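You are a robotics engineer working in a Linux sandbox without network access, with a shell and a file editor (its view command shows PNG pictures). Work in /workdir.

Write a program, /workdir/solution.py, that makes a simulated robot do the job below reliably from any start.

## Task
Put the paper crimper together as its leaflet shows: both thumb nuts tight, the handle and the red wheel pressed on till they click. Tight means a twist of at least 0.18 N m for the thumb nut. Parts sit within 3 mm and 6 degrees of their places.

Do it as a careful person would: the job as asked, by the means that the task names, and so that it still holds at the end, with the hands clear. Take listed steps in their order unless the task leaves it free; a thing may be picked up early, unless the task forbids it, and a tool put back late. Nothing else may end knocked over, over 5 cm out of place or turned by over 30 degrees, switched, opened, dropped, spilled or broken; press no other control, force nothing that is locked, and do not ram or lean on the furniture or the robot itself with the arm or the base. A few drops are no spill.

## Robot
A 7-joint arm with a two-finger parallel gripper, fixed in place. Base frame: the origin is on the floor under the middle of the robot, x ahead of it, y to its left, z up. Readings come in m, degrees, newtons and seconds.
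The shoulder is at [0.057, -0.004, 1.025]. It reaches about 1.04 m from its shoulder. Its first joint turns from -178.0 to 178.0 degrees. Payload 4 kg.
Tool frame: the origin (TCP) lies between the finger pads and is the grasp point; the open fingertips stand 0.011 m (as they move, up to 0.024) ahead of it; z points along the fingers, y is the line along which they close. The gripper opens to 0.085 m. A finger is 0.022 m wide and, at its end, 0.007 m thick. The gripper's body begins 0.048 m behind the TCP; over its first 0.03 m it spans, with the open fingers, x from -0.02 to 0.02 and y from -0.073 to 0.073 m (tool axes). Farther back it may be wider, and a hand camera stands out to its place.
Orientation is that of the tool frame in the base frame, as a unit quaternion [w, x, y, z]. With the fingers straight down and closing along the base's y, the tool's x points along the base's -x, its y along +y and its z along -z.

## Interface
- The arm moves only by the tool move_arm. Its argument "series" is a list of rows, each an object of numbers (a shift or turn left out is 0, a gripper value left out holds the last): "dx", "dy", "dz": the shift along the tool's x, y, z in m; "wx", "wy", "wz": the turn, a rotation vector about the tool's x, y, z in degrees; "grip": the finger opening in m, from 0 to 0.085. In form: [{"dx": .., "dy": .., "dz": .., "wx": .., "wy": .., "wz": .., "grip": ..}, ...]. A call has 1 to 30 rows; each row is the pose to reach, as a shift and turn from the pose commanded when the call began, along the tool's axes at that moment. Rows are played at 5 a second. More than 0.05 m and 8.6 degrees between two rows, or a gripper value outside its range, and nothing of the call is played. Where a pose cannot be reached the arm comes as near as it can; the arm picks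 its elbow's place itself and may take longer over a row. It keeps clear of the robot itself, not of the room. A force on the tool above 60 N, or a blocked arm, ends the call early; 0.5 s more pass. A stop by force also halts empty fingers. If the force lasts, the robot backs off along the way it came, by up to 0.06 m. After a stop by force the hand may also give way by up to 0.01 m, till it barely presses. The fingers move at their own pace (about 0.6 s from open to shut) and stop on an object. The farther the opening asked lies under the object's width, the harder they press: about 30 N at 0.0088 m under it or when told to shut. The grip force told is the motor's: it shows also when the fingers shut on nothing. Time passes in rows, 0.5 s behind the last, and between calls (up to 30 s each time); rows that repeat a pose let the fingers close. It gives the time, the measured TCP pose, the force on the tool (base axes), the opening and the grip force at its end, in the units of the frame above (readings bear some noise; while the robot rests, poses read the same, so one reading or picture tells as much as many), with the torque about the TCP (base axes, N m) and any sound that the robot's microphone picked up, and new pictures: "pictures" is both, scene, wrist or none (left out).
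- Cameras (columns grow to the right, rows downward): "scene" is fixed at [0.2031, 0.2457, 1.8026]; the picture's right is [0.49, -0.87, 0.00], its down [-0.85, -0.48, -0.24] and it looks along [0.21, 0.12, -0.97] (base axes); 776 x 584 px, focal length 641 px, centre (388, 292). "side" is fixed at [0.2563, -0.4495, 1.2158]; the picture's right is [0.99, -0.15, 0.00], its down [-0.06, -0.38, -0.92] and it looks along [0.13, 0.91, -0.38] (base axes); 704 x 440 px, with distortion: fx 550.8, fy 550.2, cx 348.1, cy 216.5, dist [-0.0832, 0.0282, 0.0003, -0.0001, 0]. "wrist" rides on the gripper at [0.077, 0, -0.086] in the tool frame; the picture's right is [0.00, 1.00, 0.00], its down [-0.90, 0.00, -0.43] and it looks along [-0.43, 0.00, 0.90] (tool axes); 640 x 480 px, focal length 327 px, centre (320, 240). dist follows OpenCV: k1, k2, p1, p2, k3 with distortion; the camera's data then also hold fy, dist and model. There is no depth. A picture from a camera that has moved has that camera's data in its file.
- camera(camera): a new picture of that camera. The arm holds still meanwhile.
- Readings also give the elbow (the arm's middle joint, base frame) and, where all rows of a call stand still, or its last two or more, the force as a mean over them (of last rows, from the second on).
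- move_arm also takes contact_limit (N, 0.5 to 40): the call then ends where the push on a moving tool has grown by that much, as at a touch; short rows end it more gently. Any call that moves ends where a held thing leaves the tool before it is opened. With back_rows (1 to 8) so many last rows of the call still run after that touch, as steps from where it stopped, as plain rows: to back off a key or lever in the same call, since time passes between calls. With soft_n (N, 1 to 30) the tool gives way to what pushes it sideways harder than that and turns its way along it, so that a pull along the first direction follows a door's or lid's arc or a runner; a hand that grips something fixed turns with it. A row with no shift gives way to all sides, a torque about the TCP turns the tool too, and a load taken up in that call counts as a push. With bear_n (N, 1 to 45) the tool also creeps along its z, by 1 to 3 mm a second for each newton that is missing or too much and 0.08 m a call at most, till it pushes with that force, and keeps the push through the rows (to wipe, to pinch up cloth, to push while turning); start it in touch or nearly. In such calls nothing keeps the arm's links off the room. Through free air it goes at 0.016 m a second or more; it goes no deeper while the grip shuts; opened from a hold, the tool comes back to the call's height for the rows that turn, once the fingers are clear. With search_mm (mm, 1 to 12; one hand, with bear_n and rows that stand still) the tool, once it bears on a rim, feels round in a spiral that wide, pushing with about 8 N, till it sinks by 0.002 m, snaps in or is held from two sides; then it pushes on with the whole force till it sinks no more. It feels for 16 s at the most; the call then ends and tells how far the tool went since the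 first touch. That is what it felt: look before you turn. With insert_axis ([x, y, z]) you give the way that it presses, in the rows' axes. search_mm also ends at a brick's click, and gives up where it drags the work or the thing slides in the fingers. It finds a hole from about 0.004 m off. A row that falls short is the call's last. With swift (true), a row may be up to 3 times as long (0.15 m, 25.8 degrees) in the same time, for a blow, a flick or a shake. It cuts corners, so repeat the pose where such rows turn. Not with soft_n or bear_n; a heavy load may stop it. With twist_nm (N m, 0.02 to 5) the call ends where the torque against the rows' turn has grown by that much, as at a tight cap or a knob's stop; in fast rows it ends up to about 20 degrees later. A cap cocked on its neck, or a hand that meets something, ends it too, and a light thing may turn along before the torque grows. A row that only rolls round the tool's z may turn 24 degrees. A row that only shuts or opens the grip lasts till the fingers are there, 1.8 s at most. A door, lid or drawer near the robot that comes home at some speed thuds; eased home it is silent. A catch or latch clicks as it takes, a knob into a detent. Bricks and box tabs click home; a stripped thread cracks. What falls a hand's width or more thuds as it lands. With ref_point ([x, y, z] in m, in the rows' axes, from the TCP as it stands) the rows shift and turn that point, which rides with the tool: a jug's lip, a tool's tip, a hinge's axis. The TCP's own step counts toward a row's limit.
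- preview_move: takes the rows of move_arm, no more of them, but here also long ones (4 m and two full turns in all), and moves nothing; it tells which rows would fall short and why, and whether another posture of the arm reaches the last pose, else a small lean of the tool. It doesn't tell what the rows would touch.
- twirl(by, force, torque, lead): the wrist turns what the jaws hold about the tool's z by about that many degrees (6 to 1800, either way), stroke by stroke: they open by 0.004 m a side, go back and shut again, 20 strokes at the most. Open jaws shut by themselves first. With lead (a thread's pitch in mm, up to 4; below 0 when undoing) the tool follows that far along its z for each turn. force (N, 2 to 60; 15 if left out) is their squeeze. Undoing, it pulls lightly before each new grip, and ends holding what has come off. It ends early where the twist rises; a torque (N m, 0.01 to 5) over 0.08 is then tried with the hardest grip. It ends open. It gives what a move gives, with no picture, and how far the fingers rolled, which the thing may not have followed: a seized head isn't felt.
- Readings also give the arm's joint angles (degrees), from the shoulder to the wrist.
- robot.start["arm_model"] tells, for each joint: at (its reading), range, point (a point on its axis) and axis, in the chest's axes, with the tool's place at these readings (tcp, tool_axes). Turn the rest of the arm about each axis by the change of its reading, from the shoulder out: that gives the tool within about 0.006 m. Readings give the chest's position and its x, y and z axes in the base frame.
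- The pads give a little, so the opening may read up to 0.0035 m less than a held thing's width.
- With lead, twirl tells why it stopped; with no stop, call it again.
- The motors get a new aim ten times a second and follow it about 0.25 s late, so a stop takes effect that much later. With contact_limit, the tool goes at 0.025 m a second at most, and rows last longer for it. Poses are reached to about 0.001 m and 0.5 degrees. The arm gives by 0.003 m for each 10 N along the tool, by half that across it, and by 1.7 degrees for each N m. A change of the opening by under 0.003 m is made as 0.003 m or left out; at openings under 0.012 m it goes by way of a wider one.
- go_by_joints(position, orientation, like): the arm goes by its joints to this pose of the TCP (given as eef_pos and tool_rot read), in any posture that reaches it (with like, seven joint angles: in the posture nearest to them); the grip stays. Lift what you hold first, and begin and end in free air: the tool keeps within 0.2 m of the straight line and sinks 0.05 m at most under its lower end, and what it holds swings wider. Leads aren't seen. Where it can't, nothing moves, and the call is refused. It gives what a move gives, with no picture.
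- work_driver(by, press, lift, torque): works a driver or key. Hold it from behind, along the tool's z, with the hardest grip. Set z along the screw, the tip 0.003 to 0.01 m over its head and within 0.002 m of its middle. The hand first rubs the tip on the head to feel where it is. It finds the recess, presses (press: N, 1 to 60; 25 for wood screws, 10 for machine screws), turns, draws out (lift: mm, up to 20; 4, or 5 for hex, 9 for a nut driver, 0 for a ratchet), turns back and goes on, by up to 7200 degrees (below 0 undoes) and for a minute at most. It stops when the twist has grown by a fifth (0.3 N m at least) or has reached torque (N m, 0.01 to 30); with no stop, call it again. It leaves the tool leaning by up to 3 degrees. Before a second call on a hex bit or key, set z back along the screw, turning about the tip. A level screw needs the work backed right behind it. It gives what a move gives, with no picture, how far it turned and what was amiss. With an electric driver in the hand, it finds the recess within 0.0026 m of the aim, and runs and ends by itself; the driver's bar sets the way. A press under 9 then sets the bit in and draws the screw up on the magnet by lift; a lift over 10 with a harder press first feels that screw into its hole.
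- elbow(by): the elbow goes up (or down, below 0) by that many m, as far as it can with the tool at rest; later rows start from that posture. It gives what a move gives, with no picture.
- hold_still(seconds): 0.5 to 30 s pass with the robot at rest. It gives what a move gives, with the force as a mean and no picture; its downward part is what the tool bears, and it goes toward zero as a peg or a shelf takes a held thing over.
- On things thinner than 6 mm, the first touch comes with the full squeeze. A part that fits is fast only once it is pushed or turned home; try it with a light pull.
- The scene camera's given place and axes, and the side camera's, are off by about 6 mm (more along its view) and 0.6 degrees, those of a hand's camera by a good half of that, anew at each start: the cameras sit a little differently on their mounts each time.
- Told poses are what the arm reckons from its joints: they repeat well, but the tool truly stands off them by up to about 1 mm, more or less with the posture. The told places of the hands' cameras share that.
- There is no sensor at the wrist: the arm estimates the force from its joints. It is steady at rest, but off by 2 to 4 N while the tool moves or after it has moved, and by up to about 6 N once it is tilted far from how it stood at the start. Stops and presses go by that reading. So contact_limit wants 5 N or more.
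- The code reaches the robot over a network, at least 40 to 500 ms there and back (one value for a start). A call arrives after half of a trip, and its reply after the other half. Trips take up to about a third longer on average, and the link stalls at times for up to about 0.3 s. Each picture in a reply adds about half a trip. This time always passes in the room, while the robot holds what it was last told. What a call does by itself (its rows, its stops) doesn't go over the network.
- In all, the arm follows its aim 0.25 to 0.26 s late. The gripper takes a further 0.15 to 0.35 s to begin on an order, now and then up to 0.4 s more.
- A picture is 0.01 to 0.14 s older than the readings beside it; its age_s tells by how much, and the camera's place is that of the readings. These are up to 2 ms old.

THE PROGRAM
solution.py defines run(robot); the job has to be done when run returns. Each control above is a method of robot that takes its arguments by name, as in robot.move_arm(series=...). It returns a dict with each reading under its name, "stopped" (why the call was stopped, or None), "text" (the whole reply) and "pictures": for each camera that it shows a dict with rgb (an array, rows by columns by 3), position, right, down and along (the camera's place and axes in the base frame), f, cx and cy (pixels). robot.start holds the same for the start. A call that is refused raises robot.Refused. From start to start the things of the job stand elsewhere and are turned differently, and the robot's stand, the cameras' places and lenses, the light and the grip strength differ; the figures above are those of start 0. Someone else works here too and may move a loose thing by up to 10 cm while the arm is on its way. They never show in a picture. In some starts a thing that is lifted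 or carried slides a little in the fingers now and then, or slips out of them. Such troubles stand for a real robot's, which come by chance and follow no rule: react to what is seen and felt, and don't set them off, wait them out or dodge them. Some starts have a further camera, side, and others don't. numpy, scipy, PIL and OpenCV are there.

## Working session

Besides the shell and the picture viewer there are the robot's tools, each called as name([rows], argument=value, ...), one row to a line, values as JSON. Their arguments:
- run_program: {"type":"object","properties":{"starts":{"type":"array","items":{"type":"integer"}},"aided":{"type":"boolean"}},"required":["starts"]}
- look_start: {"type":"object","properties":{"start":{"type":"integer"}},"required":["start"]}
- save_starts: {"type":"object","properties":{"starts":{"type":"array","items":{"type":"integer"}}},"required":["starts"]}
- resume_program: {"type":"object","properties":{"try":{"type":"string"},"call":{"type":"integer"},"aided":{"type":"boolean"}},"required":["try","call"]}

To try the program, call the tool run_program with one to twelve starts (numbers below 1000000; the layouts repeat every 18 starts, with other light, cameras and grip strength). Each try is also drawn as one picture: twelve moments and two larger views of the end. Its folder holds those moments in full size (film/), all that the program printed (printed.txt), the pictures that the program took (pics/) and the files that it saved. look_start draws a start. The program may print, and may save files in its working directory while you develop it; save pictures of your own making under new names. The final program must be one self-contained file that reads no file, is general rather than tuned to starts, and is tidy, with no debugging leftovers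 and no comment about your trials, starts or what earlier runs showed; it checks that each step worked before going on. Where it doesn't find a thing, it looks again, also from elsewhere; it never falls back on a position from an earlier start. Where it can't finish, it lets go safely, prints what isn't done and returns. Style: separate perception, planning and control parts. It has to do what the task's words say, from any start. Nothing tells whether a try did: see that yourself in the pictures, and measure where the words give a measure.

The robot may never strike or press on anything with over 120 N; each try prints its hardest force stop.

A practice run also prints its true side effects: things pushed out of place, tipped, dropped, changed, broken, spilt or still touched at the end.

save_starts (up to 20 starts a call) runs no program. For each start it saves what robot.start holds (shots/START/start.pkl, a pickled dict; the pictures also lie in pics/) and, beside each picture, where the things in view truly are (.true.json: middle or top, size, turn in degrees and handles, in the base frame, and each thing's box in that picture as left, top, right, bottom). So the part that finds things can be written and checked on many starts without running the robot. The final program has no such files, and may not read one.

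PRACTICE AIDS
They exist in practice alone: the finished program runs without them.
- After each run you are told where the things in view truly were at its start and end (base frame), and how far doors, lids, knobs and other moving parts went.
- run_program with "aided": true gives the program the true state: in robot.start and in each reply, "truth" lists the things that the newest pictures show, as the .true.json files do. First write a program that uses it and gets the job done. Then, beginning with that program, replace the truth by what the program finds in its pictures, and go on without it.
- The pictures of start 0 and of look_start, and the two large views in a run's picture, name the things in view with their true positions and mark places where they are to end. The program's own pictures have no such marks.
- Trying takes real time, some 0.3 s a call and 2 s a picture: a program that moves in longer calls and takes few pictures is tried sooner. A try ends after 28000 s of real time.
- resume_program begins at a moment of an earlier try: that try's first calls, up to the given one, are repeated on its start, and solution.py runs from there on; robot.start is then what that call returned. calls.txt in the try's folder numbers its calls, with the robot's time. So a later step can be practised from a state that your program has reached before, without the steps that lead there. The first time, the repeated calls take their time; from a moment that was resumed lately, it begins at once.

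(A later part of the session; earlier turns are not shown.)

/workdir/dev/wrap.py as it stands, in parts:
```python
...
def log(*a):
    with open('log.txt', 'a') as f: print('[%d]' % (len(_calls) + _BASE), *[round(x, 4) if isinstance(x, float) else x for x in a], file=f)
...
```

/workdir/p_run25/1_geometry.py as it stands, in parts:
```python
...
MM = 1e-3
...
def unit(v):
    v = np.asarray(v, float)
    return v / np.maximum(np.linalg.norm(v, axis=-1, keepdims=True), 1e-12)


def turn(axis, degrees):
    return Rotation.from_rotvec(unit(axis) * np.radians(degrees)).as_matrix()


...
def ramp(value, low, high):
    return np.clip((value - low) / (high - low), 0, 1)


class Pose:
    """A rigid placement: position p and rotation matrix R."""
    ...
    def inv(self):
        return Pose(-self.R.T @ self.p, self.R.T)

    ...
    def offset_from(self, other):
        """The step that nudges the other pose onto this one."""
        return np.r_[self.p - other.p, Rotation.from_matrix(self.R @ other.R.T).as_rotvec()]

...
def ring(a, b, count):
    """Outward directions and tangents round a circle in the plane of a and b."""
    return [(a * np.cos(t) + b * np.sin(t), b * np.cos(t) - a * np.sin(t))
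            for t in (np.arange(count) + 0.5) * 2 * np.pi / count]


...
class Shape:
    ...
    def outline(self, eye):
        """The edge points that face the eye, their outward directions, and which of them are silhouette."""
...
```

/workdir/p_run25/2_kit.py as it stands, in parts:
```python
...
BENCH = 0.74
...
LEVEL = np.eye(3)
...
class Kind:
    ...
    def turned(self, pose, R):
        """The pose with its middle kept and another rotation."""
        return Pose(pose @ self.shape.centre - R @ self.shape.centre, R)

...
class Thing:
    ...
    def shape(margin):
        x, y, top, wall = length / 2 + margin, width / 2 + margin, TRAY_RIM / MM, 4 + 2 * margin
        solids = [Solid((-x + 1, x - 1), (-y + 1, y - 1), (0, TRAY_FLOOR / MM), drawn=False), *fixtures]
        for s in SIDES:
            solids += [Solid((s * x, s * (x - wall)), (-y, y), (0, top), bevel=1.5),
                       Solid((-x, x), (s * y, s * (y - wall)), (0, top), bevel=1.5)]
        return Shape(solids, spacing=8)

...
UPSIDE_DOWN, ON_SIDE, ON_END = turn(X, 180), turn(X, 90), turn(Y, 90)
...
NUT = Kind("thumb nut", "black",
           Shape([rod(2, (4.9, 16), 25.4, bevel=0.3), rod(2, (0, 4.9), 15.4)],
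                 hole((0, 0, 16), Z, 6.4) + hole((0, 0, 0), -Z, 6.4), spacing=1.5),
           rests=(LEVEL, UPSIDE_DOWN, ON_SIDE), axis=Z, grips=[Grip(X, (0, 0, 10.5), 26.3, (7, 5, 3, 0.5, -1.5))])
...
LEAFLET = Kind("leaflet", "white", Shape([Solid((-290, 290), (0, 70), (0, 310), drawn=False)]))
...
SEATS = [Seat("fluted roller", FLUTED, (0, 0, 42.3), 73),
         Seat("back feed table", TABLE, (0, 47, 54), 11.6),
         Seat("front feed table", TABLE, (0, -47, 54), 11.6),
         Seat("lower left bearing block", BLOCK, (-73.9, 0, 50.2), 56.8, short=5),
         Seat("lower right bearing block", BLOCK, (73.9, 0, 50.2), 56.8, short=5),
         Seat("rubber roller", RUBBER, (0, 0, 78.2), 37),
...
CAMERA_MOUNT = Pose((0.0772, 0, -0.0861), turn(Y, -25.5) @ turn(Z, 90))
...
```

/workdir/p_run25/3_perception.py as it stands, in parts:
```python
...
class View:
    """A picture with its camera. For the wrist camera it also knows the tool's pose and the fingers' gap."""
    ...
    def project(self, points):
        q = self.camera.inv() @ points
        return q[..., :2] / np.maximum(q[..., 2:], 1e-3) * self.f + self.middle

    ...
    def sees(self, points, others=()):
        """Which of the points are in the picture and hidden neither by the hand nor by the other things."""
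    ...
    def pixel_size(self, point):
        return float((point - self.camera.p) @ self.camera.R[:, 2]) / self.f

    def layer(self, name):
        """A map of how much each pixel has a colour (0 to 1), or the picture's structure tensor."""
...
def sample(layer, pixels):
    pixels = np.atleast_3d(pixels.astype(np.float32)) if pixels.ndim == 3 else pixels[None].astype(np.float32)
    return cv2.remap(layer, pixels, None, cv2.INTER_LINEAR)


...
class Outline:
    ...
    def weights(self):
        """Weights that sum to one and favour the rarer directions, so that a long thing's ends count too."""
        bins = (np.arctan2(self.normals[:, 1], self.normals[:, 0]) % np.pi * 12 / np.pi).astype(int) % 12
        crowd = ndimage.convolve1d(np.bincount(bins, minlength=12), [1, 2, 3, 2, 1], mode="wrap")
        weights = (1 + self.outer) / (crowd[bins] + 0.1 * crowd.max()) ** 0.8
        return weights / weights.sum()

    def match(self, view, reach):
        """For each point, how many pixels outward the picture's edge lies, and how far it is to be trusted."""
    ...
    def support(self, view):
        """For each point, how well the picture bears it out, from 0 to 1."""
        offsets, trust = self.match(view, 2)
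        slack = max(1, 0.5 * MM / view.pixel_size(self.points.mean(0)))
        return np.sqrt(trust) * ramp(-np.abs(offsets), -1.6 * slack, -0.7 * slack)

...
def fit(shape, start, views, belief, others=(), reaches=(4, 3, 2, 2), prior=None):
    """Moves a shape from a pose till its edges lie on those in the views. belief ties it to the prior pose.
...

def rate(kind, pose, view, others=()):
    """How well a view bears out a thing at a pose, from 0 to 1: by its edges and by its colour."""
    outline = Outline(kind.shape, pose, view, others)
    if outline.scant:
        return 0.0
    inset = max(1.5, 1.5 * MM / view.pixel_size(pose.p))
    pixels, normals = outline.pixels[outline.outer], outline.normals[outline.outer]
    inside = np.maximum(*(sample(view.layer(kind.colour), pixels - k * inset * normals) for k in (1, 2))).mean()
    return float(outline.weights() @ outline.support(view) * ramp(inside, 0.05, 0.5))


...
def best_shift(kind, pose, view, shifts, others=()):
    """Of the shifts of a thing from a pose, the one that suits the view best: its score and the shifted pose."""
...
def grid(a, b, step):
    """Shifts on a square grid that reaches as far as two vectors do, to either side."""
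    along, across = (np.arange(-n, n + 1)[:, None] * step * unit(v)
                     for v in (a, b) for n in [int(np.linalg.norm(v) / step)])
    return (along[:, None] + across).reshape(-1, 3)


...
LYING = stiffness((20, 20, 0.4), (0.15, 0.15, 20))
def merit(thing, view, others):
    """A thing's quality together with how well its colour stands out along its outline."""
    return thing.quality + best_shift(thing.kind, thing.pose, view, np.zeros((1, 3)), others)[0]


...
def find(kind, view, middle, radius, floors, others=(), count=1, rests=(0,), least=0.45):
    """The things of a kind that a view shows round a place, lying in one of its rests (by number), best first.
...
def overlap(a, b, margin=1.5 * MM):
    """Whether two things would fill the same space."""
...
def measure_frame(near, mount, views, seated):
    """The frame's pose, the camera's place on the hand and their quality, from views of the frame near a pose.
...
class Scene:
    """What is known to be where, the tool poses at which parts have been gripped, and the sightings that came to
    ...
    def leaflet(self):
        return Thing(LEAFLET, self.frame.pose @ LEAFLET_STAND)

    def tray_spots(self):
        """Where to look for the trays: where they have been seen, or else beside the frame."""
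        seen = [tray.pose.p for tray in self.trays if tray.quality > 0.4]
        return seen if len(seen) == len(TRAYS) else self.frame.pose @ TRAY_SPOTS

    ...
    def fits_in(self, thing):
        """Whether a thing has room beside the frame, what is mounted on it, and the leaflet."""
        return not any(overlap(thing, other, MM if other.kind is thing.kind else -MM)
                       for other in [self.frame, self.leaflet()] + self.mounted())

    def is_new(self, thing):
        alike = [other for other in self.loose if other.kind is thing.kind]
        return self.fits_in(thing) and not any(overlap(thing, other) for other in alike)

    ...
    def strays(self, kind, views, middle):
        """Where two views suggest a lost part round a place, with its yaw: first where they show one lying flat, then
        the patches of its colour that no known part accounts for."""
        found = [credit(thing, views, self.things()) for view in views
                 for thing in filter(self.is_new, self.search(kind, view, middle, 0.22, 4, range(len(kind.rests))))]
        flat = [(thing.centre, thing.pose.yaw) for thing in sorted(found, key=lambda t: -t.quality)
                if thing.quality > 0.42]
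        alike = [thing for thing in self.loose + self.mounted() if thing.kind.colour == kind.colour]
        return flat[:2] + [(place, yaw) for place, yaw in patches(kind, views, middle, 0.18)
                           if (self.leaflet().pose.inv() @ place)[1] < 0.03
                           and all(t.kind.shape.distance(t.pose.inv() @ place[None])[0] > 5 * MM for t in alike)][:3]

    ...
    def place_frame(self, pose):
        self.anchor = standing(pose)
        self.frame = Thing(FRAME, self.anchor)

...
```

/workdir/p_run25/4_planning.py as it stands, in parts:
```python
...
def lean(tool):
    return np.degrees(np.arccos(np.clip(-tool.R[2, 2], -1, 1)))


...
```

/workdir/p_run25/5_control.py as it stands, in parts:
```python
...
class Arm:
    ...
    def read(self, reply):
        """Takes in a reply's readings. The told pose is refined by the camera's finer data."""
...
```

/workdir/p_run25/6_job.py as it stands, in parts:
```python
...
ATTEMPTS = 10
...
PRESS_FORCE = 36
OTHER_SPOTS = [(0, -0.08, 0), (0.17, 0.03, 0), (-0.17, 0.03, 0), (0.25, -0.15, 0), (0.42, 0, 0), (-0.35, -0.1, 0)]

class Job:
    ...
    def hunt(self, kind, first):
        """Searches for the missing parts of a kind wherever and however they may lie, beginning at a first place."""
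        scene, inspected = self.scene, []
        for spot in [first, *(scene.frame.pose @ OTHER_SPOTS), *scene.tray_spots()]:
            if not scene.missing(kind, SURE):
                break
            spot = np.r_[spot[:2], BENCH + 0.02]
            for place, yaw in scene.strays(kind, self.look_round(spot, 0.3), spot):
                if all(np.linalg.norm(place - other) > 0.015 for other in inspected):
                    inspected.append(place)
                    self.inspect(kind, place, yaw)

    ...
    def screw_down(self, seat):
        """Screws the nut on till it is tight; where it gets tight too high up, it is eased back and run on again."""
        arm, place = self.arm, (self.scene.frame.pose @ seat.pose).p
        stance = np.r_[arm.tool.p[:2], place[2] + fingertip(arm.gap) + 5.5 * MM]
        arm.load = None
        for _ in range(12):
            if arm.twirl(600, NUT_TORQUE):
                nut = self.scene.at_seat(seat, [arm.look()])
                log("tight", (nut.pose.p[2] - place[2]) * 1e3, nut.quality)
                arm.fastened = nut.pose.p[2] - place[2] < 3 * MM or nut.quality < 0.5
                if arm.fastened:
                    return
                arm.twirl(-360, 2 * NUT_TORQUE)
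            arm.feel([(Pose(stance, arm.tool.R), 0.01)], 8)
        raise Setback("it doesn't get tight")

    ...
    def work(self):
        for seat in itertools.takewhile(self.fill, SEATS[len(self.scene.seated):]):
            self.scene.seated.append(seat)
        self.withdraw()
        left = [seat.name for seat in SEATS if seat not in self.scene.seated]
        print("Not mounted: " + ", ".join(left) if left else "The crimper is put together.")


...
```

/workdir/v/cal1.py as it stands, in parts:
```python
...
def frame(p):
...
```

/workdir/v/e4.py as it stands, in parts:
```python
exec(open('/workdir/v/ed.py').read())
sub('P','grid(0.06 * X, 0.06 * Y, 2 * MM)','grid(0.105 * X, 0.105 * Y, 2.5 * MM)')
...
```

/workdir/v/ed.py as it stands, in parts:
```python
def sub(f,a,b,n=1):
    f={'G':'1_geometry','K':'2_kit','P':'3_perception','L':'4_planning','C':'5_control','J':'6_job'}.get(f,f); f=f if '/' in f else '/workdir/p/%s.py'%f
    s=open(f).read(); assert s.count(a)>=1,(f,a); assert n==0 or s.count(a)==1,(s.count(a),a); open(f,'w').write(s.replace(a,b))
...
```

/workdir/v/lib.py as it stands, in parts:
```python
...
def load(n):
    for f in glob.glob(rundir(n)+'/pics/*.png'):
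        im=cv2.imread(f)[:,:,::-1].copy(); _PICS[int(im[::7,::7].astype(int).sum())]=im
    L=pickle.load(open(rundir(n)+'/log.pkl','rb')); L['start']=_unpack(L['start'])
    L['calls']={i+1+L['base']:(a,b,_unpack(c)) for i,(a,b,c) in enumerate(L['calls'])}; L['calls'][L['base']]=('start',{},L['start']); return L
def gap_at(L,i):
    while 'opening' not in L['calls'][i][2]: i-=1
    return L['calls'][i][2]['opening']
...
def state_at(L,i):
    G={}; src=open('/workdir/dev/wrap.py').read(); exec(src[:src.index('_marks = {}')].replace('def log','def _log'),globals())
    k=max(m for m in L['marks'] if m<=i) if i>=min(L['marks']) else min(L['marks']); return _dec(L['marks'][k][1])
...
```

View /workdir/v/a.png

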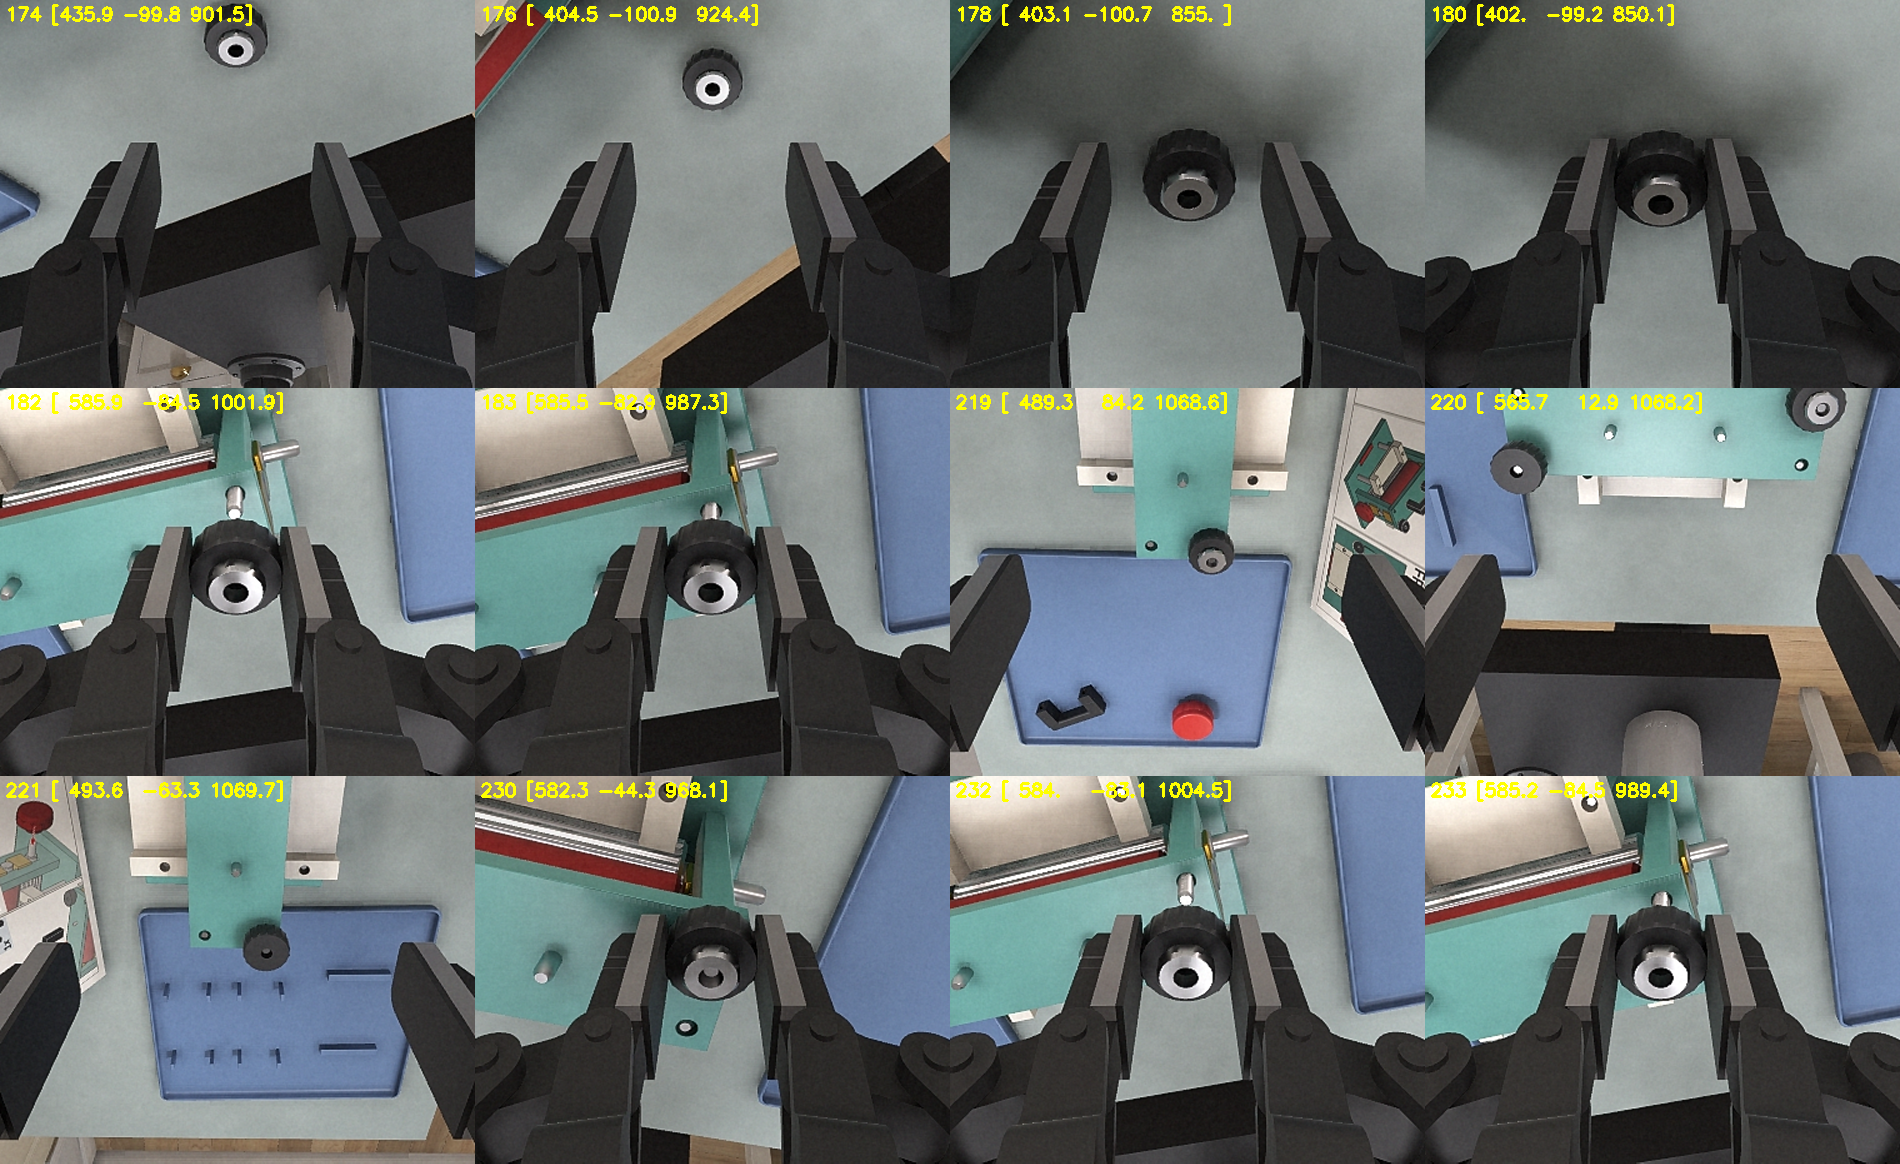

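```bash
cd /workdir; sed -n 60,120p v/lib.py; cat > v/t41.py <<'E'
exec(open('/workdir/v/lib.py').read())
D='/workdir/runs/025_start507'
def pic(n,d=D):
    f=f'{d}/pics/{n:03d}_wrist'; j=json.load(open(f+'.json')); j['rgb']=cv2.imread(f+'.png')[:,:,::-1].copy(); return j
E
cat > /tmp/a.py <<'E'
exec(open('/workdir/v/t41.py').read())
print(sorted(os.listdir(D+'/pics'))[:24])
vs=[View(pic(n),CAMERA_MOUNT,0.085) for n in (219,220,221,223,224)]
near=Pose((0.49,0.01,BENCH),turn(Z,-90))
fr,mount,q=measure_frame(near,CAMERA_MOUNT,vs,SEATS[:10]); print(fr.p,fr.yaw,q,mount.offset_from(CAMERA_MOUNT)*1e3)
pickle.dump((fr.p,fr.R,mount.p,mount.R),open('/tmp/m507.pkl','wb'))
for n,gap in ((174,.085),(176,.044),(178,.044)):
    v=View(pic(n),mount,gap)
    for r in range(3):
        for t in find(NUT,v,np.array([0.33,-0.12,BENCH]),0.12,on_bench,[],2,[r],0.2): print(n,r,t.centre*1e3,round(t.quality,2),round(merit(t,v,[]),2))
E
OMP_NUM_THREADS=1 python3 /tmp/a.py
```

```text
    G['fit']=fit_
    if quiet: G['log']=lambda *a:None
    try: G['run'](R)
    except SystemExit: pass
    return G,fits
KINDS={k.name:k for k in [FRAME]+TRAYS+PARTS}
def mount_of(n):
    for l in open(rundir(n)+'/printed.txt'):
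        if ' mount [' in l: return CAMERA_MOUNT.nudged(np.array(l.split('mount [')[1].split(']')[0].split(),float)*1e-3)
def picview(f,mount,gap):
    j=json.load(open(f[:-3]+'json')); j['rgb']=cv2.imread(f)[:,:,::-1].copy(); return View(j,mount,gap)
def state_at(L,i):
    G={}; src=open('/workdir/dev/wrap.py').read(); exec(src[:src.index('_marks = {}')].replace('def log','def _log'),globals())
    k=max(m for m in L['marks'] if m<=i) if i>=min(L['marks']) else min(L['marks']); return _dec(L['marks'][k][1])
def view_in(L,i):
    d,a=state_at(L,i); return View(L['calls'][i][2]['pictures']['wrist'],a['mount'],gap_at(L,i)) if 'shift' not in a else _shifted(View(L['calls'][i][2]['pictures']['wrist'],a['mount'],gap_at(L,i)),a['shift'])
def _shifted(v,s):
    v.camera=v.camera.shifted(s); v.tool=v.tool.shifted(s); v.hand=[(h,v.tool) for h,_ in v.hand]; return v
def truth_in(L,i,name): return [t for t in L['calls'][i][2].get('truth',[]) if t['name']==name]
['000_scene.json', '000_scene.png', '000_side.json', '000_side.png', '000_wrist.json', '000_wrist.png', '001_scene.json', '001_scene.png', '004_wrist.json', '004_wrist.png', '005_wrist.json', '005_wrist.png', '007_wrist.json', '007_wrist.png', '008_wrist.json', '008_wrist.png', '010_wrist.json', '010_wrist.png', '011_wrist.json', '011_wrist.png', '014_wrist.json', '014_wrist.png', '016_wrist.json', '016_wrist.png']
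[0.49 0.01 0.74] -89.87123092758178 0.8923490400625965 [-4.06  0.13 10.41 -2.27  2.22 -0.79]
174 0 [351.13 -45.31 747.84] 0.74 2.01
174 0 [235.31 -65.01 747.99] 0.33 1.07
174 1 [348.78 -43.79 747.89] 0.8 2.01
174 1 [231.2  -63.71 748.  ] 0.22 0.82
174 2 [355.18 -47.75 752.55] 0.65 1.8
174 2 [ 235.87 -112.35  752.59] 0.41 1.14
176 0 [350.18 -45.13 747.74] 0.92 2.16
176 0 [ 218.93 -109.45  748.01] 0.29 1.04
176 1 [348.75 -43.65 747.91] 0.79 2.06
176 1 [ 214.06 -110.06  748.  ] 0.21 0.81
176 2 [354.21 -46.01 752.62] 0.55 1.58
176 2 [ 221.06 -113.9   752.56] 0.41 1.14
178 0 [402.91 -33.65 747.99] 0.22 0.67
178 1 [228.76 -94.61 747.95] 0.25 0.79
178 1 [404.04 -25.98 748.  ] 0.21 0.7
178 2 [402.78 -31.9  752.57] 0.3 0.83
```

```bash
cd /workdir; grep -h -E "hover thumb|flat|askew" runs/024_start32[4-7]/printed.txt | head -20; grep -h "seen thumb" runs/02[0-4]_*/printed.txt | awk '{print $0}' | grep -v -E "\[-?0\. +-?0\. +1\. *\]" | head -40; ls runs | cut -c1-3 | uniq -c
```

```text
      1 002
      1 003
      1 004
      1 006
      1 007
      3 008
     12 009
     12 010
     12 011
     12 012
      6 014
      1 015
      1 016
      1 017
      1 018
      6 019
      6 020
      1 021
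      1 022
     12 023
     12 024
     12 025
```

```bash
cd /workdir; ls runs/024_start325; cat v/lg.sh; cat runs/024_start325/printed.txt | head; cat dev/wrap.py | head -60
```

```text
calls.txt
film
film.png
log.pkl
log.txt
pics
printed.txt
solution.py
#!/bin/bash
# lg.sh run from to
d=$(ls -d /workdir/runs/$(printf %03d ${1%_*})_start${1#*_}); f=$d/log.txt; [ -f $f ] || f=$d/printed.txt
awk -v a=$2 -v b=$3 '{ if (match($0,/^\[[0-9]+\]/)) n=substr($0,2,RLENGTH-2)+0; if (n>=a && n<=b) print }' $f | grep -v -E "${4:- travel |  seen }" | sed 's/  */ /g; s/stopped in row/row/; s/; the commanded.*//; s/the force on the tool changed by as much as was asked/touch/' | cut -c1-170
front feed table: it isn't between the fingers
left thumb nut: the nut isn't between the fingers
The crimper is put together.


# ---- development wrapper
import pickle, base64, zlib, time, io, traceback
np.set_printoptions(precision=2, suppress=True, linewidth=200)
_calls = []
def log(*a):
    with open('log.txt', 'a') as f: print('[%d]' % (len(_calls) + _BASE), *[round(x, 4) if isinstance(x, float) else x for x in a], file=f)
_NAMED = {}
for _i, _o in enumerate([FRAME] + TRAYS + PARTS + SEATS + [g for k in PARTS for g in k.grips]): _NAMED[_i] = _o
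def _enc(o):
    for i, n in _NAMED.items():
        if o is n: return ('named', i)
    if isinstance(o, (Pose, Thing, Scene, Grasp, Load)): return ('obj', type(o).__name__, _enc({k: [] if k == 'views' else v for k, v in o.__dict__.items()}))
    if isinstance(o, dict): return ('dict', [(_enc(k), _enc(v)) for k, v in o.items()])
    if isinstance(o, (list, tuple)): return ('list', [_enc(v) for v in o])
    if isinstance(o, np.ndarray): return ('arr', o.tolist())
    if isinstance(o, np.generic): return ('raw', o.item())
    return ('raw', o)
def _dec(e):
    if e[0] == 'named': return _NAMED[e[1]]
    if e[0] == 'obj':
        o = object.__new__(globals()[e[1]]); o.__dict__.update(_dec(e[2])); return o
    if e[0] == 'dict': return {_dec(k): _dec(v) for k, v in e[1]}
    if e[0] == 'list': return [_dec(v) for v in e[1]]
    if e[0] == 'arr': return np.array(e[1])
    return e[1]
_marks = {}
def checkpoint(job, name):
    log('=====', name, job.arm.reply['clock'], job.arm.reply['joint angles'])
    _marks[len(_calls) + _BASE] = (name, _enc([{k: v for k, v in job.__dict__.items() if k not in ('robot', 'arm', 'troubles')}, {k: getattr(job.arm, k) for k in ('mount', 'bias', 'fastened', 'load')}]))
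class _Logged:
    def __init__(s, robot): s._r = robot; s.start = robot.start; s.Refused = robot.Refused
    def __getattr__(s, name):
        def call(**kw):
            try: out = getattr(s._r, name)(**kw)
            except s._r.Refused as e:
                log('REFUSED', name, e); _calls.append((name, kw, str(e))); raise
            _calls.append((name, kw, out))
            t = out['text']
            if out['stopped']: log('STOP', name, out['stopped'][:110])
            for l in t.split('\n'):
                if 'out of reach' in l or 'sound' in l or 'heard' in l or 'click' in l or 'thud' in l: log('  !', l)
            return out
        return call
def _pack(o):
    if isinstance(o, dict): return {k: int(v[::7, ::7].astype(int).sum()) if k == 'rgb' else _pack(v) for k, v in o.items()}
    return o
def run(robot):
    r = _Logged(robot)
    try:
        job = Job(r)
        if _STATE:
            d, a = _dec(_STATE); job.__dict__.update(d); job.arm.__dict__.update(a); job.arm.read(r.start)
        _ENTRY(job)
    except Exception:
        print(traceback.format_exc())
    finally:
        log('end; cpu', time.process_time())
        if type(robot).__name__ != 'Replay':
```

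```bash
cd /workdir; grep -h -E "hover thumb" runs/024_start32[4-6]/log.txt | head; grep -E "seen thumb" runs/024_start324/log.txt | head -3;  grep -E "seen thumb" runs/02[0-4]_*/log.txt | grep -v -E "\[ ?-?0\. +-?0\. +1\. *\]" | cut -c1-150 | head -30; grep -c "hover thumb" runs/0{19,20,23,24}*/log.txt | awk -F: '{s+=$2} END {print s}'
```

```text
[118] hover thumb nut [537.85 168.78 752.02] 0.8468 0.0009 0.0098 0
[135] hover thumb nut [565.48 104.58 751.99] 0.7952 0.0012 0.0285 0
[111] hover thumb nut [495.74 165.13 751.99] 0.8957 0.0008 0.0171 0
[131] hover thumb nut [147.84 514.41 751.94] 0.8653 0.0008 0.1013 0
[148] hover thumb nut [523.42  86.86 752.06] 0.8184 0.0004 0.0309 0
[120] hover thumb nut [573.57 135.39 752.04] 0.8693 0.0003 0.0253 0
[137] hover thumb nut [645.1  103.35 751.99] 0.8495 0.0001 0.019 0
[6]   seen thumb nut [537.57 168.27 751.99] -7 [ 0. -0.  1.] 0.97
[6]   seen thumb nut [565.52 103.86 751.99] 14 [-0. -0.  1.] 0.87
[62]   seen thumb nut [537.84 167.87 752.  ] -1 [ 0. -0.  1.] 0.98
92
```

```bash
cd /workdir; cat dev/build.py; ls dev; cat dev/entry*.py | head -30; grep -h -E "seen thumb" runs/0*/log.txt runs/0*/printed.txt 2>/dev/null | grep -E -- "-1\. *\]" | head
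cat > v/t42.py <<'E'
exec(open('/workdir/v/t41.py').read())
import re
def cue(pose,v,z):
    out=[]
    for rs,zz in (((4.6,5.5,6.4),z),((9.5,10.5,11.3),16 if z==16 else 4.9)):
        P=pose@(np.array([np.r_[(o*r)[:2],zz] for o,_ in ring(X,Y,12) for r in rs])*MM)
        out+= [np.median(sample(v.image,v.project(P))[0].max(1)), sample(v.layer('black'),v.project(P)).mean()]
    return np.array(out)
data=[]
for d in sorted(glob.glob('/workdir/runs/02[034]_*')):
    n=d.split('/')[-1].replace('start','').lstrip('0')
    L=load(n)
    for l in open(d+'/log.txt'):
        m=re.match(r'\[(\d+)\] +(hover|seen) thumb nut \[(.*?)\]',l)
        if not m: continue
        i=int(m[1]); c=np.array(m[3].split(),float)*1e-3
        for k in ([i] if m[2]=='hover' else [i-1,i]):
            try:
                d_,a=state_at(L,i+3 if m[2]=='seen' else i); v=View(L['calls'][k][2]['pictures']['wrist'],a['mount'],gap_at(L,k))
            except Exception as e: continue
            if not v.sees(c[None])[0]: continue
            pose=fit(NUT.shape,Pose(c-8*MM*Z),[v],LYING); q=rate(NUT,pose,v)
            if q>0.5: data.append((n,k,m[2],q,v.pixel_size(c)*1e3,cue(pose,v,16),v.image[tuple(slice(max(0,int(u)-30),int(u)+30) for u in v.project(c)[::-1])]))
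    _PICS.clear()
pickle.dump(data,open('/tmp/nuts.pkl','wb'))
for kind in ('hover','seen'):
    A=np.array([d[5] for d in data if d[2]==kind]); r=(A[:,0]+8)/(A[:,2]+8)
    print(kind,len(A),'ratio',np.percentile(r,[0,5,50,95,99,100]),'inner black',np.percentile(A[:,1],[0,1,5,50]),'outer black',np.percentile(A[:,3],[0,1,5,50]))
fp,fR,mp,mR=pickle.load(open('/tmp/m507.pkl','rb')); mount=Pose(mp,mR)
for n,gap,c in ((174,.085,(349,-44,748)),(176,.044,(349,-44,748)),(178,.044,(349,-44,748)),(219,.085,(509,-64,869)),(220,.085,(509,-64,869)),(227,.085,(509,-64,869)),(229,.044,(509,-64,869))):
    v=View(pic(n),mount,gap); c=np.array(c)*1e-3
    for R in (LEVEL,UPSIDE_DOWN):
        _,p=best_shift(NUT,NUT.turned(Pose(c-8*MM*Z),R),v,grid(.008*X,.008*Y,.0007)); p=fit(NUT.shape,p,[v],LYING); A=cue(p,v,16 if R is LEVEL else 0)
        print(n,R[2,2],round(rate(NUT,p,v),2),A,round((A[0]+8)/(A[2]+8),2))
E
OMP_NUM_THREADS=1 python3 v/t42.py
```

```text
"build.py [try call] [entry-file]: development build of solution.py"
import sys,glob,pickle
a=sys.argv[1:]; state=None; base=0; entry='_ENTRY = lambda job: job.work()\n'
if a and a[-1].endswith('.py'): entry=open(a.pop()).read()
if a:
    d=glob.glob('/workdir/runs/%03d_start%s'%(int(a[0].split('_')[0]),(a[0].split('_')+['*'])[1]))[0]; L=pickle.load(open(d+'/log.pkl','rb')); base=int(a[1])
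    k=max(m for m in L['marks'] if m<=base); print('resume',d,base,L['marks'][k][0],k); state=L['marks'][k][1]
src=''.join(open(f).read() for f in sorted(glob.glob('/workdir/p/[1-9]*.py')))
open('/workdir/solution.py','w').write(src+open('/workdir/dev/wrap.py').read()+f'_STATE = {state!r}\n_BASE = {base}\n'+entry)
build.py
e_flip.py
e_one.py
e_posture.py
e_t.py
final.py
wrap.py
hover 66 ratio [0.95 0.97 1.   1.03 1.04 1.04] inner black [0.26 0.37 0.5  0.73] outer black [0.28 0.38 0.5  0.74]
seen 156 ratio [0.71 0.95 0.98 1.01 1.14 1.28] inner black [0.5  0.51 0.62 0.99] outer black [0.5  0.5  0.58 0.95]
174 1.0 0.73 [156.89   0.3   78.07   0.71] 1.92
174 -1.0 0.8 [206.99   0.    78.6    0.66] 2.48
176 1.0 0.9 [214.51   0.2   71.79   0.86] 2.79
176 -1.0 0.79 [228.82   0.    69.79   0.83] 3.04
178 1.0 0.71 [53.38  0.8  28.64  0.91] 1.68
178 -1.0 0.86 [87.47  0.55 29.43  0.89] 2.55
219 1.0 0.68 [123.79   0.47  65.91   0.87] 1.78
219 -1.0 0.95 [140.73   0.16  65.4    0.87] 2.03
220 1.0 0.67 [168.23   0.28  75.5    0.92] 2.11
220 -1.0 0.88 [186.87   0.    76.35   0.91] 2.31
227 1.0 0.63 [207.07   0.24  99.99   0.62] 1.99
227 -1.0 0.77 [248.24   0.   103.8    0.59] 2.29
229 1.0 0.51 [130.46   0.35  56.83   0.66] 2.14
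229 -1.0 0.65 [127.34   0.32  54.36   0.83] 2.17cat: 'dev/entry*.py': No such file or directory
```

```bash
cd /workdir; cat > /tmp/b.py <<'E'
exec(open('/workdir/v/t41.py').read())
for f in sorted(glob.glob(D+'/pics/*_wrist.json'),key=lambda f:int(f.split('/')[-1].split('_')[0])):
    n=int(f.split('/')[-1].split('_')[0]); j=json.load(open(f))
    if n<300: continue
    cam=Pose(j['position'],np.array([j['right'],j['down'],j['along']]).T); t=cam@CAMERA_MOUNT.inv()
    if t.p[2]<0.80: print(n,(t.p*1e3).round(),round(lean(t)))
E
python3 /tmp/b.py; sed -n '241,817p' runs/025_start507/calls.txt | awk '{d=$2-p; p=$2; if (d>25) n++} END {print n" long gaps"}'
```

```text
368 [410.  57. 799.] 30
369 [413. -35. 799.] 30
458 [412.  56. 795.] 30
459 [413. -37. 796.] 30
468 [ 414. -347.  775.] 36
540 [410.  55. 796.] 30
541 [414. -36. 796.] 30
548 [ 377. -355.  768.] 60
550 [ 377. -354.  766.] 60
620 [410.  54. 797.] 30
621 [415. -38. 796.] 30
634 [ 332. -389.  767.] 60
635 [ 332. -389.  768.] 60
711 [411.  55. 796.] 30
712 [415. -37. 795.] 30
802 [414. -33. 796.] 30
808 [ 357. -383.  775.] 8
879 [410.  54. 796.] 30
880 [413. -37. 797.] 30
891 [ 343. -387.  776.] 33
893 [ 343. -385.  777.] 33
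1 long gaps
```

```bash
cd /workdir; for d in runs/02[0345]_*; do awk '/twirl/{ if ($1-p>3 && n) {printf "%d ", n; n=0}; n++; p=$1} END {printf "%d ", n}' $d/calls.txt; done; echo; cat v/ed.py; cat dev/e_flip.py dev/e_one.py
```

```text
4 4 4 4 4 4 4 4 4 4 0 4 4 4 4 4 4 4 4 4 5 4 4 4 4 4 4 4 4 4 4 4 4 4 4 4 4 1 4 4 4 4 4 4 4 4 4 4 4 4 4 4 4 4 4 4 4 4 4 4 4 4 4 4 4 4 4 4 4 4 4 4 4 4 4 12 12 8 4 4 4 4 4 4 4 4 
def sub(f,a,b,n=1):
    f={'G':'1_geometry','K':'2_kit','P':'3_perception','L':'4_planning','C':'5_control','J':'6_job'}.get(f,f); f=f if '/' in f else '/workdir/p/%s.py'%f
    s=open(f).read(); assert s.count(a)>=1,(f,a); assert n==0 or s.count(a)==1,(s.count(a),a); open(f,'w').write(s.replace(a,b))
def between(f,a,b,new):
    f={'G':'1_geometry','K':'2_kit','P':'3_perception','L':'4_planning','C':'5_control','J':'6_job'}[f]; f='/workdir/p/%s.py'%f
    s=open(f).read(); i=s.index(a); j=s.index(b,i) if b else len(s); open(f,'w').write(s[:i]+new+s[j:])
def _flip(job, seat, rests):
    sc = job.scene
    things = [t for t in sc.loose if t.kind is seat.kind]
    done = False
    for rest in rests:
        def choose(seat, rest=rest):
            for t in [t for t in sc.loose if t.kind is seat.kind and any(np.linalg.norm(t.centre - o.centre) < .02 for o in things)]:
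                ob = Obstacles(sc, but=t); src = loose_station(sc, t)
                gs = [plan_grasp(src, Station(Thing(t.kind, p), ob, 0.04 * Z), True) for p in spare_poses(sc, t.kind, ob, [rest], 3)]
                g = min((g for g in gs if g), key=lambda g: g.cost, default=None)
                if g:
                    g.direct = False
                    return g, t
            raise KeyError
        job.choose = choose
        try:
            job.fetch(seat)
            job.set_down(job.arm.load.grasp.target @ job.arm.load.pose.inv())
            things = [min((t for t in sc.loose if t.kind is seat.kind), key=lambda t: np.linalg.norm(t.centre - job.arm.tool.p))]; done = True
            log('FLIPPED', seat.name, things[0].centre * 1e3, things[0].pose.R[2])
        except KeyError:
            log('NOFLIP', seat.name); break
        except job.troubles as e:
            log('FLIPTROUBLE', seat.name, e); return True
        finally:
            del job.choose
    if done: sc.loose.remove(things[0])
    checkpoint(job, 'flipped')
    return done
def _ENTRY(job):
    rng = np.random.default_rng(int(job.arm.look().image.sum()))
    job.survey()
    plan = {1: [ON_SIDE], 3 + int(rng.integers(2)) * 3: [[ON_END], [ON_SIDE]][int(rng.random() < .2)], 9: [ON_SIDE, UPSIDE_DOWN][:1 + int(rng.random() < .8)],
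            11: [ON_SIDE, UPSIDE_DOWN], 12: [ON_SIDE, UPSIDE_DOWN][:1 + int(rng.random() < .7)]}
    for k, seat in enumerate(SEATS):
        if k < len(job.scene.seated): continue
        if k in plan and _flip(job, seat, plan[k]):
            try: job.take_stock(seat)
            except job.troubles as e: log('STOCKTROUBLE', e)
        if not job.fill(seat): break
        job.scene.seated.append(seat)
    job.withdraw(); print('seated', len(job.scene.seated))
def _ENTRY(job):
    global ATTEMPTS; ATTEMPTS = 3
    seat = SEATS[len(job.scene.seated)]
    job.take_stock(seat)
    print(job.fill(seat))
```

```bash
cd /workdir; cat > /tmp/e.py <<'E'
exec(open('/workdir/v/ed.py').read())
sub('P','''def rate(kind, pose, view, others=()):''','''def wrong_face(pose, view, others):
    """How clearly a view shows another face of a nut than a pose turns to it, from 0 to 1. The steel collar is
    brighter than the knob round it, and the top is not."""
    facing, shades = pose.R[:, 2] @ unit(view.camera.p - pose.p), []
    for radius, height in ((5.8, 16), (10.5, 16)) if facing > 0 else ((5.8, 0), (10.5, 4.9)):
        points = pose @ (np.array([radius * out + height * Z for out, _ in ring(X, Y, 24)]) * MM)
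        points = points[view.sees(points, others)]
        if len(points) < 10:
            return 0.0
        shades.append(np.median(sample(view.image, view.project(points))[0].max(1)) + 8)
    steel = ramp(shades[0] / shades[1], 1.3, 1.6)
    return (steel if facing > 0 else 1 - steel) * ramp(abs(facing), 0.6, 0.75)


def rate(kind, pose, view, others=()):''')
sub('P','''    return float(outline.weights() @ outline.support(view) * ramp(inside, 0.05, 0.5))''',
'''    doubt = 0.4 * wrong_face(pose, view, others) if kind is NUT else 0
    return float(outline.weights() @ outline.support(view) * ramp(inside, 0.05, 0.5) * (1 - doubt))''')
sub('P','''        alike = [other for other in self.loose if other.kind is thing.kind]
        return self.fits_in(thing) and not any(overlap(thing, other) for other in alike)''',
'''        """Whether a thing has room, and is neither a known one nor in the place of one that was clearly seen."""
        rivals = [other for other in self.loose if other.kind is thing.kind or other.quality > max(thing.quality, 0.7)]
        return self.fits_in(thing) and not any(overlap(thing, other) for other in rivals)''')
sub('P','''                           if (self.leaflet().pose.inv() @ place)[1] < 0.03
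''','''                           if not self.behind_leaflet(place)
''')
sub('P','''    def tray_spots(self):''','''    def behind_leaflet(self, place):
        along, back, _ = self.leaflet().pose.inv() @ place
        return back > 0.03 and abs(along) < LEAFLET.shape.solids[0].half[0] + 0.03

    def tray_spots(self):''')
sub('J','''OTHER_SPOTS = [(0, -0.08, 0), (0.17, 0.03, 0), (-0.17, 0.03, 0), (0.25, -0.15, 0), (0.42, 0, 0), (-0.35, -0.1, 0)]''',
'''NEAR_SPOTS = [(0, -0.08, 0), (0.17, 0.03, 0), (-0.17, 0.03, 0), (0.25, -0.15, 0), (0.42, 0, 0), (-0.35, -0.1, 0)]
FAR_SPOTS = [(0.45, 0.17, 0), (0.6, -0.08, 0), (-0.42, 0.12, 0)]''')
sub('J','''        scene, inspected = self.scene, []
        for spot in [first, *(scene.frame.pose @ OTHER_SPOTS), *scene.tray_spots()]:''',
'''        scene, frame, inspected = self.scene, self.scene.frame.pose, []
        for spot in [first, *(frame @ NEAR_SPOTS), *scene.tray_spots(), *(frame @ FAR_SPOTS)]:''')
sub('J','for _ in range(12):\n            if arm.twirl','for _ in range(8):\n            if arm.twirl')
E
python3 /tmp/e.py; cat > /tmp/c.py <<'E'
exec(open('/workdir/v/t41.py').read())
fp,fR,mp,mR=pickle.load(open('/tmp/m507.pkl','rb')); mount=Pose(mp,mR)
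for n,gap in ((174,.085),(176,.044),(178,.044)):
    v=View(pic(n),mount,gap)
    for t in find(NUT,v,np.array([0.349,-0.044,BENCH]),0.03,on_bench,[],2,range(3)): print(n,t.centre*1e3,t.pose.R[2],round(t.quality,2))
sc=Scene(); sc.place_frame(Pose(fp,fR)); sc.seated=SEATS[:10]
for ns in ((302,303,304,305,306),):
    pass
import re
W=[]
for d in sorted(glob.glob('/workdir/runs/024_*'))[:8]:
    n=d.split('/')[-1].replace('start','').lstrip('0'); L=load(n)
    for l in open(d+'/log.txt'):
        m=re.match(r'\[(\d+)\] +(hover|seen) thumb nut \[(.*?)\]',l)
        if not m: continue
        i=int(m[1]); c=np.array(m[3].split(),float)*1e-3
        for k in ([i,i+2,i+3] if m[2]=='hover' else range(i-4,i+1)):
            try: d_,a=state_at(L,i+3 if m[2]=='seen' else i); v=View(L['calls'][k][2]['pictures']['wrist'],a['mount'],gap_at(L,k))
            except Exception as e: continue
            if not v.sees(c[None])[0]: continue
            pose=fit(NUT.shape,Pose(c-8*MM*Z),[v],LYING); W.append(wrong_face(pose,v,[]))
            if W[-1]>0.05: print(n,k,m[2],W[-1],rate(NUT,pose,v))
    _PICS.clear()
print(len(W),np.mean(np.array(W)>0.05))
E
OMP_NUM_THREADS=1 python3 /tmp/c.py; grep -h "seen carrying" runs/024*/log.txt | awk '{print $NF}' | sort -n | tr '\n' ' '
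```

```text
174 [348.79 -43.79 747.89] [ 0.  0. -1.] 0.8
176 [348.75 -43.64 747.91] [ 0.  0. -1.] 0.79
178 [348.43 -43.75 748.05] [ 0.  0. -1.] 0.88
24_331 114 hover 0.080906942486763 0.8191600064823341
104 0.009615384615384616
0.9 0.93 0.93 0.94 0.95 0.95 0.95 0.96 0.96 0.97 0.97 0.98 0.98 0.98 0.98 0.98 0.99 0.99 0.99 1.0 
```

```bash
cd /workdir; cat > dev/e_nut.py <<'E'
def _ENTRY(job):
    global ATTEMPTS; ATTEMPTS = 4
    job.scene.seated = SEATS[:10]
    job.work()
E
python3 dev/build.py dev/e_nut.py
```

```text
(no output)
```

resume_program(try="025_start507", call=134, aided=true)

```text
start 507: the program ran to its end; ended at 1779 s after 149 calls; force stops 0; side effects: crimp nut0 on the floor; picture: runs/026_start507/film.png
truly, at the start (base frame, m): fluted roller middle [0.46, 0.255, 0.762], turned -166.0 degrees; rubber roller middle [0.53, 0.267, 0.762], turned -159.0 degrees; bridge plate middle [0.365, 0.252, 0.76], turned -88.0 degrees; feed table middle [0.55, -0.232, 0.753], turned -90.0 degrees; bearing block middle [0.4, -0.19, 0.754], turned -90.0 degrees; bearing block middle [0.358, -0.19, 0.754], turned -94.0 degrees; feed table middle [0.472, -0.232, 0.753], turned -90.0 degrees; bearing block middle [0.421, -0.288, 0.754], turned 78.0 degrees; bearing block middle [0.343, -0.245, 0.754], turned -90.0 degrees; thumb nut middle [0.35, -0.31, 0.752], turned -90.0 degrees; thumb nut middle [0.295, -0.14, 0.748], turned -127.0 degrees; carrying handle middle [0.373, -0.363, 0.751], turned 28.0 degrees; turning wheel middle [0.51, -0.365, 0.757], turned -90.0 degrees; crimper frame middle [0.49, 0.01, 0.804], turned -90.0 degrees; crimper leaflet middle [0.713, 0.001, 0.873], turned -89.0 degrees; fittings tray middle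 [0.45, -0.29, 0.746], turned -90.0 degrees
truly, at the end (base frame, m): fluted roller middle [0.49, 0.0, 0.782], turned 180.0 degrees; rubber roller middle [0.49, 0.011, 0.818], turned 0.0 degrees; bridge plate middle [0.49, 0.01, 0.856], turned -90.0 degrees; feed table middle [0.443, 0.01, 0.803], turned 90.0 degrees; bearing block middle [0.49, 0.084, 0.8], turned -90.0 degrees; bearing block middle [0.49, -0.064, 0.836], turned -90.0 degrees; feed table middle [0.537, 0.01, 0.803], turned -90.0 degrees; bearing block middle [0.49, -0.064, 0.8], turned 90.0 degrees; bearing block middle [0.49, 0.084, 0.836], turned -90.0 degrees; thumb nut middle [0.218, -0.244, 0.008], turned 178.0 degrees; thumb nut middle [0.472, 0.084, 0.863], turned -108.0 degrees; carrying handle middle [0.373, -0.363, 0.751], turned 28.0 degrees; turning wheel middle [0.51, -0.365, 0.757], turned -90.0 degrees; roller tray middle [0.436, 0.254, 0.751], turned -88.0 degrees; crimper leaflet middle [0.713, 0.001, 0.873], turned -89.0 degrees; crimper frame middle [0.49, 0.01, 0.804], turned -90.0 degrees
right thumb nut: the thumb nut left the fingers
right thumb nut: the thumb nut left the fingers
right thumb nut: the arm stopped short (out of reach)
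right thumb nut: the arm stopped short (out of reach)
Not mounted: right thumb nut, carrying handle, red wheel
```

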